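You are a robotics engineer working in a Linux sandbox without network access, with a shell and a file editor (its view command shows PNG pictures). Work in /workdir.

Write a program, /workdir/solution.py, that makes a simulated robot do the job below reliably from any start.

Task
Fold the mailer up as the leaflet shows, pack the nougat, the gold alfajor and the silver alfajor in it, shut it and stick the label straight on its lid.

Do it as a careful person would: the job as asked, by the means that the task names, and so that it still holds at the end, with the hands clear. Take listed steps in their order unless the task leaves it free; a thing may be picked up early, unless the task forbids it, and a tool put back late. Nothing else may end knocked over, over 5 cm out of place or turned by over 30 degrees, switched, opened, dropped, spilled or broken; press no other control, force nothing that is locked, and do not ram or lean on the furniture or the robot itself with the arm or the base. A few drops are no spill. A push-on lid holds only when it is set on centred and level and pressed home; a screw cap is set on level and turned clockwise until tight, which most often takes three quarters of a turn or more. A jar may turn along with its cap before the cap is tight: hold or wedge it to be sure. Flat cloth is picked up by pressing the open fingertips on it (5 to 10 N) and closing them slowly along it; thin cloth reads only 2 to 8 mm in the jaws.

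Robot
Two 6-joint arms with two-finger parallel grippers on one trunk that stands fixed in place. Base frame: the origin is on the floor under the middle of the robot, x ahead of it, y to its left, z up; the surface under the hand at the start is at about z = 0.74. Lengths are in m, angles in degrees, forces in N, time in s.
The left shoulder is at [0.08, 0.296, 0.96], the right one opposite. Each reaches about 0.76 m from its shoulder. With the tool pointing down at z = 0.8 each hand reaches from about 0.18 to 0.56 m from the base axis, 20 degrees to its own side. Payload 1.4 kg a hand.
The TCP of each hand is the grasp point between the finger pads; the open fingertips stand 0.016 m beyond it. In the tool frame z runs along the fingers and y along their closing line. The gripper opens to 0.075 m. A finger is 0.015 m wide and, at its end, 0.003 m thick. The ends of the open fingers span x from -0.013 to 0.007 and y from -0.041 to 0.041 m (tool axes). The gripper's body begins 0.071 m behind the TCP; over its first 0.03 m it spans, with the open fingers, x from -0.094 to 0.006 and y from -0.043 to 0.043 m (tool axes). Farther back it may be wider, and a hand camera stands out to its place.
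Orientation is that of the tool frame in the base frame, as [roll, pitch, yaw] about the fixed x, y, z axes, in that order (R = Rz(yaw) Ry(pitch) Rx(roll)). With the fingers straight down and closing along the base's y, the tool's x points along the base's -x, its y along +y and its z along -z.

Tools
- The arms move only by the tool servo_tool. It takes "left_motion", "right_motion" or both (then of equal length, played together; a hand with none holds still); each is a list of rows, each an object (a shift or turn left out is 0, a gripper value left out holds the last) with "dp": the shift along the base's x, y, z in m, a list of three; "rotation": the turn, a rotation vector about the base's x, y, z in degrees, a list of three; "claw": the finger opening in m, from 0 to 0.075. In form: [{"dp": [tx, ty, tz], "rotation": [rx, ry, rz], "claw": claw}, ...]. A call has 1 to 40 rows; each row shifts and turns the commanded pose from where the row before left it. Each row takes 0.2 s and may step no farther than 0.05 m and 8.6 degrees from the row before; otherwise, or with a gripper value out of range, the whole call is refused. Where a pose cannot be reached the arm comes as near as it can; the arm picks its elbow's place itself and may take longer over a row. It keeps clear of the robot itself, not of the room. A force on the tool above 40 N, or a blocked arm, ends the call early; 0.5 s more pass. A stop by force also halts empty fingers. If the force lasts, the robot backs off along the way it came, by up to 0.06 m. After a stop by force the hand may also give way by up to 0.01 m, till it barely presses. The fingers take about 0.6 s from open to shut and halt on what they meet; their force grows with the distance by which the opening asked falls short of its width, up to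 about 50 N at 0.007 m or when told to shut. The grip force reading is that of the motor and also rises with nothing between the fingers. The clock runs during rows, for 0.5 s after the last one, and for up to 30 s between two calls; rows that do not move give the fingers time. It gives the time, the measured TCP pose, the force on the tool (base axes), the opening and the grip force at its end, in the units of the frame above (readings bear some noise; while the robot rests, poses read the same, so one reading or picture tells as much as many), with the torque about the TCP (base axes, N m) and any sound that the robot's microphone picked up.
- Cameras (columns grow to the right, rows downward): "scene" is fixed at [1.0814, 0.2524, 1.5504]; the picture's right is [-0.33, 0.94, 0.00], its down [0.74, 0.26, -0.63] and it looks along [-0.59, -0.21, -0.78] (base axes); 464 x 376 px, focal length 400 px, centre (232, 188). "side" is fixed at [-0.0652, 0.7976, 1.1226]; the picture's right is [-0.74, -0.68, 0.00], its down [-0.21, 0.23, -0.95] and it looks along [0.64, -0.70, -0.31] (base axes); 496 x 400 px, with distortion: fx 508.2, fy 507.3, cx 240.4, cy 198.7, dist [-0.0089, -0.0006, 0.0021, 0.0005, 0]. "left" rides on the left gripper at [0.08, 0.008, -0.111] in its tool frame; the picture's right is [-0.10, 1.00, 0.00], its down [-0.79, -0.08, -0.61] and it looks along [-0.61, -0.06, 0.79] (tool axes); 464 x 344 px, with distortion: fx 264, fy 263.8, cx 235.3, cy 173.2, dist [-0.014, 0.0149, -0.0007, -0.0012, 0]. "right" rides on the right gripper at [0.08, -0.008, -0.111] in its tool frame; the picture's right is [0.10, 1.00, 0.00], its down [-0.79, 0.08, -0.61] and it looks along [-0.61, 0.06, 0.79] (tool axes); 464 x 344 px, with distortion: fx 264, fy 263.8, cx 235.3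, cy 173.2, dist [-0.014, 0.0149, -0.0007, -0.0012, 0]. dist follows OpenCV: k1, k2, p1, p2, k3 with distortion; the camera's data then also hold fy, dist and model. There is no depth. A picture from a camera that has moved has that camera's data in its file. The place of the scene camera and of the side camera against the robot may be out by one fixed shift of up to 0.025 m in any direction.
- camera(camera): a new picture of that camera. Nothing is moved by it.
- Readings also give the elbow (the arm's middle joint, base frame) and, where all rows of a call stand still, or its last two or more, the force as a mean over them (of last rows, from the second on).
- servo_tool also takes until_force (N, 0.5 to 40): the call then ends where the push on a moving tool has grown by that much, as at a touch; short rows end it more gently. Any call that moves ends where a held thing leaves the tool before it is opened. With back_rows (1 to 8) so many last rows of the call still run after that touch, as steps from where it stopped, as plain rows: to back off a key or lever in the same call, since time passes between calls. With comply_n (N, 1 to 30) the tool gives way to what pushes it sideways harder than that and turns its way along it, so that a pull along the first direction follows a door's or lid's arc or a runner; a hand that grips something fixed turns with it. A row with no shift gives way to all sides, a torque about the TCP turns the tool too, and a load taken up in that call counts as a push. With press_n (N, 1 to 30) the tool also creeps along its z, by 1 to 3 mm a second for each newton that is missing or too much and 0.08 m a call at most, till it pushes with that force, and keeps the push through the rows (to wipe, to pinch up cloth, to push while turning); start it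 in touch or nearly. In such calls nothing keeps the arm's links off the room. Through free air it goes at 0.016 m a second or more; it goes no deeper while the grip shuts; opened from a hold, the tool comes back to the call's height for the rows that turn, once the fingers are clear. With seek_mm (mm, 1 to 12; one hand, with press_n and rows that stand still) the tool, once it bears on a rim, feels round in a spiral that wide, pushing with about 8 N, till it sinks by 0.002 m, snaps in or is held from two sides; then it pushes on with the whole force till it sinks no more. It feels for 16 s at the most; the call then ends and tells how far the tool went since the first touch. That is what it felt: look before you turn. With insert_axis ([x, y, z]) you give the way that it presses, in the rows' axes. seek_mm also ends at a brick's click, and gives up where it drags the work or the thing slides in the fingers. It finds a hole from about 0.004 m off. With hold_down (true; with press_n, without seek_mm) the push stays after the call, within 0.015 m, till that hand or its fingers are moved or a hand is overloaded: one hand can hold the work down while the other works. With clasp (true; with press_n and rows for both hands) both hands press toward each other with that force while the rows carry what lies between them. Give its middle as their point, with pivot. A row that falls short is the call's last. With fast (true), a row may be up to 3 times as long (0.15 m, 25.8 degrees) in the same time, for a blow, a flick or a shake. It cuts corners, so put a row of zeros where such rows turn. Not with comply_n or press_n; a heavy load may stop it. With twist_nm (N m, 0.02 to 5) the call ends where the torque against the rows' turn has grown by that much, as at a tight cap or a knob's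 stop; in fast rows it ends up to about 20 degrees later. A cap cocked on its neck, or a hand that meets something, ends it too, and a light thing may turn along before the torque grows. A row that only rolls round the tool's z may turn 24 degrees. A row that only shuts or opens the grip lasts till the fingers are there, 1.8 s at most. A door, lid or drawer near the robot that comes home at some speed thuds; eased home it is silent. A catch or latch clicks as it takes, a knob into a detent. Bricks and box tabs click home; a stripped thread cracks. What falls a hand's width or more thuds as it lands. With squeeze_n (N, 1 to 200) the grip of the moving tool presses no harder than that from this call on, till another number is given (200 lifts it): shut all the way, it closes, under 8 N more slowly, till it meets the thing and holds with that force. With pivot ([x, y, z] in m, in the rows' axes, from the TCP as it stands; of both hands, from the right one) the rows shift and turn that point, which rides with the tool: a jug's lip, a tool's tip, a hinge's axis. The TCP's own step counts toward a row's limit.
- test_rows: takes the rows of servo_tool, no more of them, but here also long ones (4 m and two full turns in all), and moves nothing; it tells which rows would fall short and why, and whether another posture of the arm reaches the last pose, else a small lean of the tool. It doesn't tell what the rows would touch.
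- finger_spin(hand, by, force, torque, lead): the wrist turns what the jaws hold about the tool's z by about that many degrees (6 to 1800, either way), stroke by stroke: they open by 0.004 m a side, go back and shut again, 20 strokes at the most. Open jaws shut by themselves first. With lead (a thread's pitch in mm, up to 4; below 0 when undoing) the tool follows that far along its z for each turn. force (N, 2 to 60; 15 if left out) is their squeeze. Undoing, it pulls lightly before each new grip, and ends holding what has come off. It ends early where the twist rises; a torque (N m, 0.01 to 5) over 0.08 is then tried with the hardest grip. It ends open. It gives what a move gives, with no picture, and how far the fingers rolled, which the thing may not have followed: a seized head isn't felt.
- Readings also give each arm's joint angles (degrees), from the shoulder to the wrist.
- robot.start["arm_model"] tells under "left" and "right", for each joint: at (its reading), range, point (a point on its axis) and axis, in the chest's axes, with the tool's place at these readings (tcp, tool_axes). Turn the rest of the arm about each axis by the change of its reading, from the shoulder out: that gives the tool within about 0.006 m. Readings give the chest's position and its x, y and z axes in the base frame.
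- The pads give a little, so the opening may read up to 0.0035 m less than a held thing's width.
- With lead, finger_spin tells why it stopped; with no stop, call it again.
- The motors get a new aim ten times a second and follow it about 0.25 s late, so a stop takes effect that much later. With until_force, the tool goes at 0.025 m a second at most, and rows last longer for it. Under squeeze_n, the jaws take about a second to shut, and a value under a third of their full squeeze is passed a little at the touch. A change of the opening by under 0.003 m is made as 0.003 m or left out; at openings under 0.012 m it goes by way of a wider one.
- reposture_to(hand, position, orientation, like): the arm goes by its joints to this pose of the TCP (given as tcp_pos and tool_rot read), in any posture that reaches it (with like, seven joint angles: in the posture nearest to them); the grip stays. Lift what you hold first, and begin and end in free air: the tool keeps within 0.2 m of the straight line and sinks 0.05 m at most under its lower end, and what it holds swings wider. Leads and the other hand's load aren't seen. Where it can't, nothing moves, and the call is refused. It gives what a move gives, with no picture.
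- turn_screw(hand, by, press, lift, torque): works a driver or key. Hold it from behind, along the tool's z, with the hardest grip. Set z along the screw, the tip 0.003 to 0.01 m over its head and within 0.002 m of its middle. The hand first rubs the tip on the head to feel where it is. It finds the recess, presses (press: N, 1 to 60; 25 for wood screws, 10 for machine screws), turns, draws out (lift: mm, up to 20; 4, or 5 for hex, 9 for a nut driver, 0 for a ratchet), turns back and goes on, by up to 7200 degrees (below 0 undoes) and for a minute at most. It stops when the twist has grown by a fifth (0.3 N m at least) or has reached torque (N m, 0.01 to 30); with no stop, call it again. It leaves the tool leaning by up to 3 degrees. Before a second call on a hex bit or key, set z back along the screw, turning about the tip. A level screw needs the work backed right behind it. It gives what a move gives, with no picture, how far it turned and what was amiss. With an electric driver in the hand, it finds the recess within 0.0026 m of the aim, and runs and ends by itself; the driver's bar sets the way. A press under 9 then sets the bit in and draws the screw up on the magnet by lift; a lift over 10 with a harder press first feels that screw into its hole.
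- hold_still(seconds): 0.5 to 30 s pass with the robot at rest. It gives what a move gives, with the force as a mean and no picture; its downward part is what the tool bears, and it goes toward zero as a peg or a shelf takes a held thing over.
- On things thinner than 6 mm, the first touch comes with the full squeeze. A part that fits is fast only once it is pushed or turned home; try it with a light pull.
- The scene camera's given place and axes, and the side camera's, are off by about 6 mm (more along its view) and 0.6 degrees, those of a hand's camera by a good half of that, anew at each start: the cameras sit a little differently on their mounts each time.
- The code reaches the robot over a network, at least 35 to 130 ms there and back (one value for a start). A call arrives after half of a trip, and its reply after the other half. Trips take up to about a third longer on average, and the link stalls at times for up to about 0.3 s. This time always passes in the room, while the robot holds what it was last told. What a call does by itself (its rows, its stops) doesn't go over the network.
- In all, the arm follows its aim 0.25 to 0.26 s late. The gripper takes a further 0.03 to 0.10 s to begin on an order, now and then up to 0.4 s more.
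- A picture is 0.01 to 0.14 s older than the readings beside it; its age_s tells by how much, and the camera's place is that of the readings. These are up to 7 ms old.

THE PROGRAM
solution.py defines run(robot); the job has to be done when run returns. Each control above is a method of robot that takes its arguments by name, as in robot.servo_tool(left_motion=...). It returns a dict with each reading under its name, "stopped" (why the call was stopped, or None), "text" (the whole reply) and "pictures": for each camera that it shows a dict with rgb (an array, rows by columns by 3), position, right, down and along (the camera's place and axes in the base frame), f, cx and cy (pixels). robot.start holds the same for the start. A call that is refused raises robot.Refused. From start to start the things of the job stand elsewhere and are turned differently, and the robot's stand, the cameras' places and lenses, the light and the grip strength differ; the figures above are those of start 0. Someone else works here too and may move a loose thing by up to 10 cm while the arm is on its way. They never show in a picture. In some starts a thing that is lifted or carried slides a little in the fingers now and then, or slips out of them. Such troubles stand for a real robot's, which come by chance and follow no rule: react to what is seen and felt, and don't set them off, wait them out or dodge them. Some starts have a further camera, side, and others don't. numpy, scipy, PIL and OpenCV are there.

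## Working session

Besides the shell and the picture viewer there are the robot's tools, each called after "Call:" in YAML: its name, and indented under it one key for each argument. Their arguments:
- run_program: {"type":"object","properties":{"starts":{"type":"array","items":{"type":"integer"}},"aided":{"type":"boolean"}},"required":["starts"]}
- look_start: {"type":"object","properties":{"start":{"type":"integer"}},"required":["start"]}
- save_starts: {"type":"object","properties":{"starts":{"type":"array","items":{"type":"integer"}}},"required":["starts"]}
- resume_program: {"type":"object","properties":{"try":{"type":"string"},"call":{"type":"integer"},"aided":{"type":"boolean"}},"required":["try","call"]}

Start 0 reads:
time: 0.0
left_tcp_pos: [0.3074, 0.2457, 1.0078]
left_tool_rot: [179.6, -0.7, 179.5]
left_contact_force: [0.6, 0.2, 0.1]
left_torque: [-0.01, -0.01, -0.01]
left_grip_width: 0.075
left_grip_force: 0.1
left_joint angles: [10.8, 6.3, 0.0, 91.8, 82.7, 90.3, 10.3]
left_elbow: [0.1078, 0.291, 1.222]
right_tcp_pos: [0.3232, -0.0838, 0.9543]
right_tool_rot: [179.6, 0.7, -179.0]
right_contact_force: [0.1, 0.3, -0.3]
right_torque: [0.0, -0.01, -0.01]
right_grip_width: 0.075
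right_grip_force: 0.0
right_joint angles: [35.3, 22.4, 0.0, 83.4, 73.4, 90.0, 34.3]
right_elbow: [0.1581, -0.2299, 1.2039]
chest position: [-0.0, 0.0001, 0.96]
chest axes: [[1.0, 0.0, 0.0], [0.0, 1.0, 0.0], [0.0, 0.0, 1.0]]
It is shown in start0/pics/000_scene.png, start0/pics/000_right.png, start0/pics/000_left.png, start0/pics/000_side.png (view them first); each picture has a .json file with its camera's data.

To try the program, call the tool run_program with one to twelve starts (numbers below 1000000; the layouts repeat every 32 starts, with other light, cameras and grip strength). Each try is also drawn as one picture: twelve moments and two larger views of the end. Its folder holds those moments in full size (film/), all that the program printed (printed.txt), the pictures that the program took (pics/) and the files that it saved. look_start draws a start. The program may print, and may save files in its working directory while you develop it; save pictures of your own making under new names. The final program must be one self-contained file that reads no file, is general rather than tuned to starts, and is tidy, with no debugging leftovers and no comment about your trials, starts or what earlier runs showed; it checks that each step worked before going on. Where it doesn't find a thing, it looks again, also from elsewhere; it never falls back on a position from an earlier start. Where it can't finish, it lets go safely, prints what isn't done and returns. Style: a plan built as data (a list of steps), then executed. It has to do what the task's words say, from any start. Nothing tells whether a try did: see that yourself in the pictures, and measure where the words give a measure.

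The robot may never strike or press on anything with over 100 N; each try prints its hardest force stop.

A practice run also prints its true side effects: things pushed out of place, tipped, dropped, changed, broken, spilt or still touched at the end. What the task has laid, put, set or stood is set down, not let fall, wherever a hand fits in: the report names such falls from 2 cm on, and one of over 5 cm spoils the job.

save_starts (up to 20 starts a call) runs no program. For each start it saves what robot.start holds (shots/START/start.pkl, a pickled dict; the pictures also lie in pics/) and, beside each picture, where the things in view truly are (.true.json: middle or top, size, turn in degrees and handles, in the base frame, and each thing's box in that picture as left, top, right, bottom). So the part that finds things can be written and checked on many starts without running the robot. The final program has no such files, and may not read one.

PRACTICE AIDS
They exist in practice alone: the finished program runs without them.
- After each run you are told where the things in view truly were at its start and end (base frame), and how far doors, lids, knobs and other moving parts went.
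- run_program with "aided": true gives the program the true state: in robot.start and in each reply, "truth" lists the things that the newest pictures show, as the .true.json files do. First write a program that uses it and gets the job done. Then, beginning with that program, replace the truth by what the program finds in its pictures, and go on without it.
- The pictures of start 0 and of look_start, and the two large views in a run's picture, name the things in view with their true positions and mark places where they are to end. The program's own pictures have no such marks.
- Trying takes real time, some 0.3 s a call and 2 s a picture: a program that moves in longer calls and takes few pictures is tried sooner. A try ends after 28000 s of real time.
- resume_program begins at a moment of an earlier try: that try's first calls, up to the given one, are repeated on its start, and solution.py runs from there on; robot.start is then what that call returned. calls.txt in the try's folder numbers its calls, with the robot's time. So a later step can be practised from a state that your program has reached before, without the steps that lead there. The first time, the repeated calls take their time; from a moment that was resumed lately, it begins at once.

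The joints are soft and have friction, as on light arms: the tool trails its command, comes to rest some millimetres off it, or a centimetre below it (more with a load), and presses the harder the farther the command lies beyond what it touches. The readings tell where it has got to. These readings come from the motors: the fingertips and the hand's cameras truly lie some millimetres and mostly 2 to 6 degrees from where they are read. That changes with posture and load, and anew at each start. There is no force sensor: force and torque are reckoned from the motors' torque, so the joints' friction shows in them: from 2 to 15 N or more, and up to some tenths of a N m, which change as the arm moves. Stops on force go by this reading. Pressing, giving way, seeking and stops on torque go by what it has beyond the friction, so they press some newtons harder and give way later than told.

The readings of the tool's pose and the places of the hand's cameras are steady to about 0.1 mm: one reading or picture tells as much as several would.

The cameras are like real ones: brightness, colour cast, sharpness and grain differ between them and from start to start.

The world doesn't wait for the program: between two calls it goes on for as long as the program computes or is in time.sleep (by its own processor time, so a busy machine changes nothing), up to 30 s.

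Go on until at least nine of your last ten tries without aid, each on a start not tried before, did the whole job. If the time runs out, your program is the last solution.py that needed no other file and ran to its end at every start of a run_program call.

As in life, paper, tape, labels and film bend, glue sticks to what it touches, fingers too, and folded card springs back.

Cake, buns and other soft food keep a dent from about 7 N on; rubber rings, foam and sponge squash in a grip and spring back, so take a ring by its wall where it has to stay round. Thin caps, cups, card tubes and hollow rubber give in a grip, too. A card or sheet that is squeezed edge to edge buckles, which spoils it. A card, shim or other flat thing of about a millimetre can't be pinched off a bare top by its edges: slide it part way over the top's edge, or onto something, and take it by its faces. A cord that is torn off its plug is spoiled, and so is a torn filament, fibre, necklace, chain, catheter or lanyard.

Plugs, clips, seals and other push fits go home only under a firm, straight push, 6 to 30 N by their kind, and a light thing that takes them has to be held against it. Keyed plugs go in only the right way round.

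```bash
cd /workdir; ls -laR . | head -60; cat start0/pics/*.json; nproc; free -g; python3 -c "import numpy, scipy, cv2, PIL, sys; print(sys.version, numpy.__version__, scipy.__version__, cv2.__version__, PIL.__version__)"
```

```text
.:
total 16
drwxr-xr-x  4 agent agent 4096 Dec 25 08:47 .
drwxr-xr-x 22 root  root  4096 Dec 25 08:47 ..
drwxr-xr-x  2 agent agent 4096 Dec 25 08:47 pics
drwxr-xr-x  3 agent agent 4096 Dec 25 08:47 start0

./pics:
total 8
drwxr-xr-x 2 agent agent 4096 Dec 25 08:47 .
drwxr-xr-x 4 agent agent 4096 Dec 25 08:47 ..

./start0:
total 12
drwxr-xr-x 3 agent agent 4096 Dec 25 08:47 .
drwxr-xr-x 4 agent agent 4096 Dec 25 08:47 ..
drwxr-xr-x 2 agent agent 4096 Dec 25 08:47 pics

./start0/pics:
total 1096
drwxr-xr-x 2 agent agent   4096 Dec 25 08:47 .
drwxr-xr-x 3 agent agent   4096 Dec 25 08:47 ..
-rw-r--r-- 1 agent agent    277 Jan  1  1970 000_left.json
-rw-r--r-- 1 agent agent 248911 Jan  1  1970 000_left.png
-rw-r--r-- 1 agent agent    278 Jan  1  1970 000_right.json
-rw-r--r-- 1 agent agent 217167 Jan  1  1970 000_right.png
-rw-r--r-- 1 agent agent    197 Jan  1  1970 000_scene.json
-rw-r--r-- 1 agent agent 317464 Jan  1  1970 000_scene.png
-rw-r--r-- 1 agent agent    279 Jan  1  1970 000_side.json
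-rw-r--r-- 1 agent agent 305368 Jan  1  1970 000_side.png
{"position": [0.2276, 0.254, 1.1185], "right": [0.1059, 0.9943, 0.0072], "down": [0.7936, -0.0888, 0.6018], "along": [0.5991, -0.0581, -0.7986], "f": 264.0, "cx": 235.3, "cy": 173.2, "fy": 263.8, "dist": [-0.014, 0.0149, -0.0007, -0.0012, 0], "model": "radial", "age_s": 0.031}{"position": [0.2406, -0.0946, 1.0631], "right": [-0.1152, 0.9933, 0.0076], "down": [0.7786, 0.0856, 0.6216], "along": [0.6168, 0.0775, -0.7833], "f": 264.0, "cx": 235.3, "cy": 173.2, "fy": 263.8, "dist": [-0.014, 0.0149, -0.0007, -0.0012, 0], "model": "radial", "age_s": 0.053}{"position": [1.0814, 0.2524, 1.5504], "right": [-0.3287, 0.9444, 0.0], "down": [0.7369, 0.2565, -0.6254], "along": [-0.5907, -0.2056, -0.7803], "f": 399.7, "cx": 232.0, "cy": 188.0, "age_s": 0.09}{"position": [-0.0652, 0.7976, 1.1226], "right": [-0.7371, -0.6758, 0.0], "down": [-0.2095, 0.2284, -0.9508], "along": [0.6425, -0.7008, -0.3099], "f": 508.2, "cx": 240.4, "cy": 198.7, "fy": 507.3, "dist": [-0.0089, -0.0006, 0.0021, 0.0005, 0], "model": "radial", "age_s": 0.099}2
               total        used        free      shared  buff/cache   available
Mem:               3           0           3           0           0           3
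Swap:              0           0           0
3.13.15 (main, Aug  5 2026, 12:25:43) [GCC 15.3.0] 2.3.5 1.16.1 4.12.0 12.3.0
```

View /workdir/start0/pics/000_scene.png

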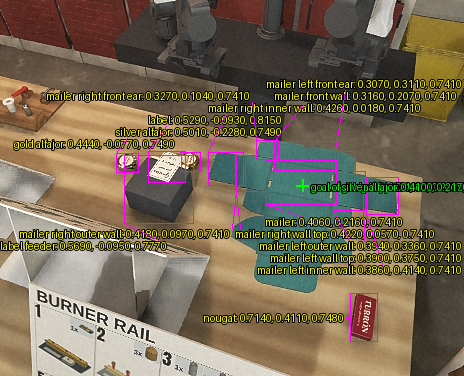

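View /workdir/start0/pics/000_right.png

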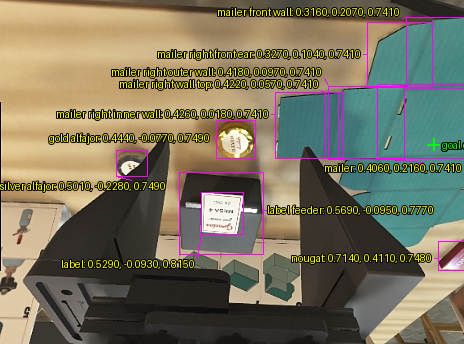

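View /workdir/start0/pics/000_left.png

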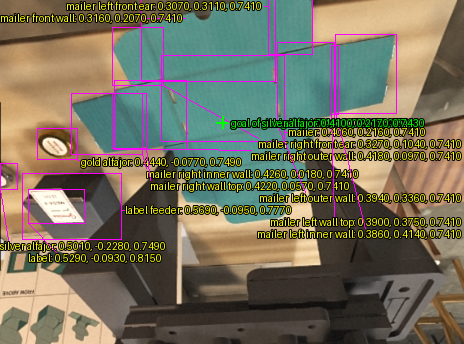

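View /workdir/start0/pics/000_side.png

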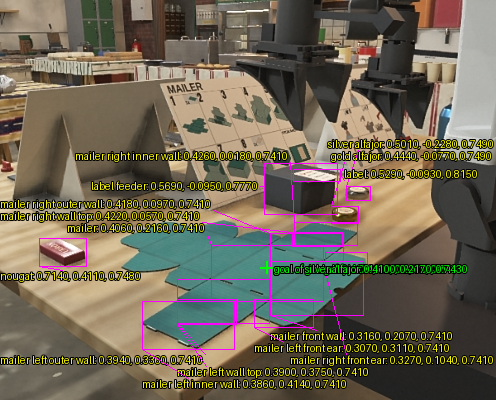

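Call:
save_starts:
  starts: [0,1,2,3,4,5,6,7,8,9,10,11,12,13,14,15]

```text
shots/0: start.pkl, pics/000_scene.true.json, pics/000_right.true.json, pics/000_left.true.json, pics/000_side.true.json
shots/1: start.pkl, pics/000_scene.true.json, pics/000_right.true.json, pics/000_left.true.json, pics/000_side.true.json
shots/2: start.pkl, pics/000_scene.true.json, pics/000_right.true.json, pics/000_left.true.json, pics/000_side.true.json
shots/3: start.pkl, pics/000_scene.true.json, pics/000_right.true.json, pics/000_left.true.json, pics/000_side.true.json
shots/4: start.pkl, pics/000_scene.true.json, pics/000_right.true.json, pics/000_left.true.json, pics/000_side.true.json
shots/5: start.pkl, pics/000_scene.true.json, pics/000_right.true.json, pics/000_left.true.json, pics/000_side.true.json
shots/6: start.pkl, pics/000_scene.true.json, pics/000_right.true.json, pics/000_left.true.json, pics/000_side.true.json
shots/7: start.pkl, pics/000_scene.true.json, pics/000_right.true.json, pics/000_left.true.json, pics/000_side.true.json
shots/8: start.pkl, pics/000_scene.true.json, pics/000_right.true.json, pics/000_left.true.json, pics/000_side.true.json
shots/9: start.pkl, pics/000_scene.true.json, pics/000_right.true.json, pics/000_left.true.json, pics/000_side.true.json
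shots/10: start.pkl, pics/000_scene.true.json, pics/000_right.true.json, pics/000_left.true.json, pics/000_side.true.json
shots/11: start.pkl, pics/000_scene.true.json, pics/000_right.true.json, pics/000_left.true.json, pics/000_side.true.json
shots/12: start.pkl, pics/000_scene.true.json, pics/000_right.true.json, pics/000_left.true.json, pics/000_side.true.json
shots/13: start.pkl, pics/000_scene.true.json, pics/000_right.true.json, pics/000_left.true.json, pics/000_side.true.json
shots/14: start.pkl, pics/000_scene.true.json, pics/000_right.true.json, pics/000_left.true.json, pics/000_side.true.json
shots/15: start.pkl, pics/000_scene.true.json, pics/000_right.true.json, pics/000_left.true.json, pics/000_side.true.json
```

Call:
save_starts:
  starts: [16,17,18,19,20,21,22,23,24,25,26,27,28,29,30,31]

```text
shots/16: start.pkl, pics/000_scene.true.json, pics/000_right.true.json, pics/000_left.true.json, pics/000_side.true.json
shots/17: start.pkl, pics/000_scene.true.json, pics/000_right.true.json, pics/000_left.true.json, pics/000_side.true.json
shots/18: start.pkl, pics/000_scene.true.json, pics/000_right.true.json, pics/000_left.true.json, pics/000_side.true.json
shots/19: start.pkl, pics/000_scene.true.json, pics/000_right.true.json, pics/000_left.true.json, pics/000_side.true.json
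shots/20: start.pkl, pics/000_scene.true.json, pics/000_right.true.json, pics/000_left.true.json, pics/000_side.true.json
shots/21: start.pkl, pics/000_scene.true.json, pics/000_right.true.json, pics/000_left.true.json, pics/000_side.true.json
shots/22: start.pkl, pics/000_scene.true.json, pics/000_right.true.json, pics/000_left.true.json, pics/000_side.true.json
shots/23: start.pkl, pics/000_scene.true.json, pics/000_right.true.json, pics/000_left.true.json, pics/000_side.true.json
shots/24: start.pkl, pics/000_scene.true.json, pics/000_right.true.json, pics/000_left.true.json, pics/000_side.true.json
shots/25: start.pkl, pics/000_scene.true.json, pics/000_right.true.json, pics/000_left.true.json, pics/000_side.true.json
shots/26: start.pkl, pics/000_scene.true.json, pics/000_right.true.json, pics/000_left.true.json, pics/000_side.true.json
shots/27: start.pkl, pics/000_scene.true.json, pics/000_right.true.json, pics/000_left.true.json, pics/000_side.true.json
shots/28: start.pkl, pics/000_scene.true.json, pics/000_right.true.json, pics/000_left.true.json, pics/000_side.true.json
shots/29: start.pkl, pics/000_scene.true.json, pics/000_right.true.json, pics/000_left.true.json, pics/000_side.true.json
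shots/30: start.pkl, pics/000_scene.true.json, pics/000_right.true.json, pics/000_left.true.json, pics/000_side.true.json
shots/31: start.pkl, pics/000_scene.true.json, pics/000_right.true.json, pics/000_left.true.json, pics/000_side.true.json
```

```bash
cd /workdir; ls -R shots/0; python3 -m json.tool shots/0/pics/000_scene.true.json | tr -d ' \n' | sed 's/},{/},\n{/g'; echo; python3 -c "
import pickle,pprint
d=pickle.load(open('shots/0/start.pkl','rb'))
for k,v in d.items():
    if k=='pictures':
        for c,p in v.items(): print(c,{a:(b if a!='rgb' else b.shape) for a,b in p.items()})
    else: print(k,':',v)
"
```

```text
shots/0:
pics
start.pkl

shots/0/pics:
000_left.json
000_left.png
000_left.true.json
000_right.json
000_right.png
000_right.true.json
000_scene.json
000_scene.png
000_scene.true.json
000_side.json
000_side.png
000_side.true.json
{"time_s":0.0,"things":[{"name":"mailer","centre":[0.406,0.216,0.741],"size":[0.166,0.108,0.003],"yaw":-84.0,"tilt":0,"foot_top_z":[0.74,0.743],"box":[265,160,336,204]},
{"name":"nougat","centre":[0.714,0.411,0.748],"size":[0.085,0.04,0.016],"yaw":0.0,"tilt":0,"foot_top_z":[0.74,0.756],"box":[350,293,377,341]},
{"name":"mailerinside","top":[0.41,0.217,0.743],"size":[0.122,0.081],"yaw":-84.0},
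{"name":"goldalfajor","centre":[0.444,-0.077,0.749],"size":[0.055,0.055,0.018],"yaw":-172.0,"tilt":0,"foot_top_z":[0.74,0.758],"box":[181,152,200,171]},
{"name":"silveralfajor","centre":[0.501,-0.228,0.749],"size":[0.055,0.055,0.018],"yaw":-175.0,"tilt":0,"foot_top_z":[0.74,0.758],"box":[116,153,138,172]},
{"name":"label","centre":[0.529,-0.093,0.815],"size":[0.055,0.085,0.0],"yaw":-94.0,"tilt":0,"foot_top_z":[0.814,0.816],"box":[148,151,185,182]},
{"name":"mailerrightinnerwall","centre":[0.426,0.018,0.741],"handles":[[0.428,-0.01,0.741]],"moves":"turns","axis":[-1.0,-0.1,0.0],"pivot":[0.422,0.054,0.741],"now":0.0,"shut_open":[90.0,0.0],"box":[208,152,243,185]},
{"name":"mailerfrontwall","centre":[0.316,0.207,0.741],"moves":"turns","axis":[-0.1,1.0,0.0],"pivot":[0.352,0.211,0.741],"now":-0.0,"shut_open":[90.0,0.0],"box":[274,141,337,170]},
{"name":"mailerrightwalltop","centre":[0.422,0.057,0.741],"moves":"turns","axis":[-1.0,-0.1,0.0],"pivot":[0.421,0.061,0.741],"now":0.0,"shut_open":[90.0,0.0],"box":[235,155,245,185]},
{"name":"mailerleftfrontear","centre":[0.307,0.311,0.741],"handles":[[0.309,0.329,0.741]],"moves":"turns","axis":[1.0,0.1,0.0],"pivot":[0.307,0.287,0.741],"now":-0.0,"shut_open":[90.0,0.0],"box":[335,151,355,173]},
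{"name":"mailerrightfrontear","centre":[0.327,0.104,0.741],"handles":[[0.333,0.087,0.741]],"moves":"turns","axis":[-1.0,-0.1,0.0],"pivot":[0.323,0.128,0.741],"now":-0.0,"shut_open":[90.0,0.0],"box":[256,140,278,159]},
{"name":"mailerrightouterwall","centre":[0.418,0.097,0.741],"moves":"turns","axis":[-1.0,-0.1,0.0],"pivot":[0.414,0.134,0.741],"now":-0.0,"shut_open":[90.0,0.0],"box":[236,155,273,191]},
{"name":"mailerleftouterwall","centre":[0.394,0.336,0.741],"moves":"turns","axis":[1.0,0.1,0.0],"pivot":[0.398,0.299,0.741],"now":-0.0,"shut_open":[90.0,0.0],"box":[333,171,365,210]},
{"name":"labelfeeder","centre":[0.569,-0.095,0.777],"size":[0.12,0.118,0.075],"yaw":-94.0,"tilt":0,"foot_top_z":[0.74,0.815],"box":[124,155,193,223]},
{"name":"mailerleftwalltop","centre":[0.39,0.375,0.741],"moves":"turns","axis":[1.0,0.1,0.0],"pivot":[0.39,0.372,0.741],"now":0.0,"shut_open":[90.0,0.0],"box":[363,177,367,209]},
{"name":"mailerleftinnerwall","centre":[0.386,0.414,0.741],"handles":[[0.383,0.443,0.741]],"moves":"turns","axis":[1.0,0.1,0.0],"pivot":[0.39,0.379,0.741],"now":0.0,"shut_open":[90.0,0.0],"box":[366,177,398,214]}]}
stopped : None
text : time: 0.0
left_tcp_pos: [0.3074, 0.2457, 1.0078]
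left_tool_rot: [179.6, -0.7, 179.5]
left_contact_force: [0.6, 0.2, 0.1]
left_torque: [-0.01, -0.01, -0.01]
left_grip_width: 0.075
left_grip_force: 0.1
left_joint angles: [10.8, 6.3, 0.0, 91.8, 82.7, 90.3, 10.3]
left_elbow: [0.1078, 0.291, 1.222]
right_tcp_pos: [0.3232, -0.0838, 0.9543]
right_tool_rot: [179.6, 0.7, -179.0]
right_contact_force: [0.1, 0.3, -0.3]
right_torque: [0.0, -0.01, -0.01]
right_grip_width: 0.075
right_grip_force: 0.0
right_joint angles: [35.3, 22.4, 0.0, 83.4, 73.4, 90.0, 34.3]
right_elbow: [0.1581, -0.2299, 1.2039]
chest position: [-0.0, 0.0001, 0.96]
chest axes: [[1.0, 0.0, 0.0], [0.0, 1.0, 0.0], [0.0, 0.0, 1.0]]
time : 0.0
left_tcp_pos : [0.3074, 0.2457, 1.0078]
left_tool_rot : [179.6, -0.7, 179.5]
left_contact_force : [0.6, 0.2, 0.1]
left_torque : [-0.01, -0.01, -0.01]
left_grip_width : 0.075
left_grip_force : 0.1
left_joint angles : [10.8, 6.3, 0.0, 91.8, 82.7, 90.3, 10.3]
left_elbow : [0.1078, 0.291, 1.222]
right_tcp_pos : [0.3232, -0.0838, 0.9543]
right_tool_rot : [179.6, 0.7, -179.0]
right_contact_force : [0.1, 0.3, -0.3]
right_torque : [0.0, -0.01, -0.01]
right_grip_width : 0.075
right_grip_force : 0.0
right_joint angles : [35.3, 22.4, 0.0, 83.4, 73.4, 90.0, 34.3]
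right_elbow : [0.1581, -0.2299, 1.2039]
chest position : [-0.0, 0.0001, 0.96]
chest axes : [[1.0, 0.0, 0.0], [0.0, 1.0, 0.0], [0.0, 0.0, 1.0]]
scene {'position': array([1.0814, 0.2524, 1.5504]), 'right': array([-0.3287,  0.9444,  0.    ]), 'down': array([ 0.7369,  0.2565, -0.6254]), 'along': array([-0.5907, -0.2056, -0.7803]), 'f': 399.7, 'cx': 232.0, 'cy': 188.0, 'age_s': 0.09, 'rgb': (376, 464, 3)}
right {'position': array([ 0.2406, -0.0946,  1.0631]), 'right': array([-0.1152,  0.9933,  0.0076]), 'down': array([0.7786, 0.0856, 0.6216]), 'along': array([ 0.6168,  0.0775, -0.7833]), 'f': 264.0, 'cx': 235.3, 'cy': 173.2, 'fy': 263.8, 'dist': array([-0.014 ,  0.0149, -0.0007, -0.0012,  0.    ]), 'model': 'radial', 'age_s': 0.053, 'rgb': (344, 464, 3)}
left {'position': array([0.2276, 0.254 , 1.1185]), 'right': array([0.1059, 0.9943, 0.0072]), 'down': array([ 0.7936, -0.0888,  0.6018]), 'along': array([ 0.5991, -0.0581, -0.7986]), 'f': 264.0, 'cx': 235.3, 'cy': 173.2, 'fy': 263.8, 'dist': array([-0.014 ,  0.0149, -0.0007, -0.0012,  0.    ]), 'model': 'radial', 'age_s': 0.031, 'rgb': (344, 464, 3)}
side {'position': array([-0.0652,  0.7976,  1.1226]), 'right': array([-0.7371, -0.6758,  0.    ]), 'down': array([-0.2095,  0.2284, -0.9508]), 'along': array([ 0.6425, -0.7008, -0.3099]), 'f': 508.2, 'cx': 240.4, 'cy': 198.7, 'fy': 507.3, 'dist': array([-0.0089, -0.0006,  0.0021,  0.0005,  0.    ]), 'model': 'radial', 'age_s': 0.099, 'rgb': (400, 496, 3)}
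arm_model : {'left': {'at': [10.78, 6.26, 0.0, 91.81, 82.72, 90.31, 10.29], 'range': [[-148.0, 173.0], [-88.0, 118.0], [0.0, 0.0], [2.0, 175.0], [-88.0, 88.0], [2.0, 178.0], [-118.0, 118.0]], 'point': [[0.06, 0.3, -0.0409], [0.0796, 0.2962, 0.0], [0.0796, 0.2962, 0.0], [0.1079, 0.2909, 0.2624], [0.3545, 0.2439, 0.2875], [0.3923, 0.2367, 0.2129], [0.353, 0.2444, 0.1782]], 'axis': [[0.0, 0.0, -1.0], [0.1871, 0.9823, 0.0], [0.0, 0.0, 0.0], [0.1871, 0.9823, 0.0], [0.1871, 0.9823, 0.0], [0.9823, -0.1871, -0.0138], [0.0125, -0.0078, 0.9999]], 'slides': [False, False, False, False, False, False, False], 'tcp': [0.3074, 0.2458, 0.0477], 'tool_axes': [[-0.9999, 0.0085, 0.0126], [0.0086, 0.9999, 0.0077], [-0.0125, 0.0078, -0.9999]]}, 'right': {'at': [35.28, 22.38, 0.0, 83.42, 73.41, 90.0, 34.27], 'range': [[-148.0, 173.0], [-88.0, 118.0], [0.0, 0.0], [2.0, 175.0], [-88.0, 88.0], [2.0, 178.0], [-118.0, 118.0]], 'point': [[0.06, -0.3, -0.0409], [0.0763, -0.2884, 0.0], [0.0763, -0.2884, 0.0], [0.1584, -0.2304, 0.2441], [0.3641, -0.0848, 0.2351], [0.3972, -0.0614, 0.1617], [0.3654, -0.0839, 0.1259]], 'axis': [[0.0, 0.0, 1.0], [-0.5776, 0.8163, 0.0], [0.0, 0.0, 0.0], [-0.5776, 0.8163, 0.0], [-0.5776, 0.8163, 0.0], [-0.8163, -0.5775, -0.0138], [0.0112, 0.008, -0.9999]], 'slides': [False, False, False, False, False, False, False], 'tcp': [0.3229, -0.0837, -0.0056], 'tool_axes': [[-0.9998, -0.0175, -0.0114], [-0.0176, 0.9998, 0.0078], [0.0112, 0.008, -0.9999]]}}
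```

```bash
cd /workdir; mkdir -p v; cat > up.py <<'E'
import sys
from PIL import Image
# up.py in out scale [l t r b]
im=Image.open(sys.argv[1]).convert('RGB'); s=float(sys.argv[3])
if len(sys.argv)>4: im=im.crop(tuple(map(int,sys.argv[4:8])))
im.resize((int(im.width*s),int(im.height*s)),Image.BICUBIC).save(sys.argv[2])
E
python3 up.py shots/0/pics/000_scene.png v/a.png 3; python3 up.py shots/0/pics/000_side.png v/b.png 3; python3 up.py shots/0/pics/000_left.png v/c.png 3;  python3 up.py shots/0/pics/000_right.png v/d.png 3
```

```text
(no output)
```

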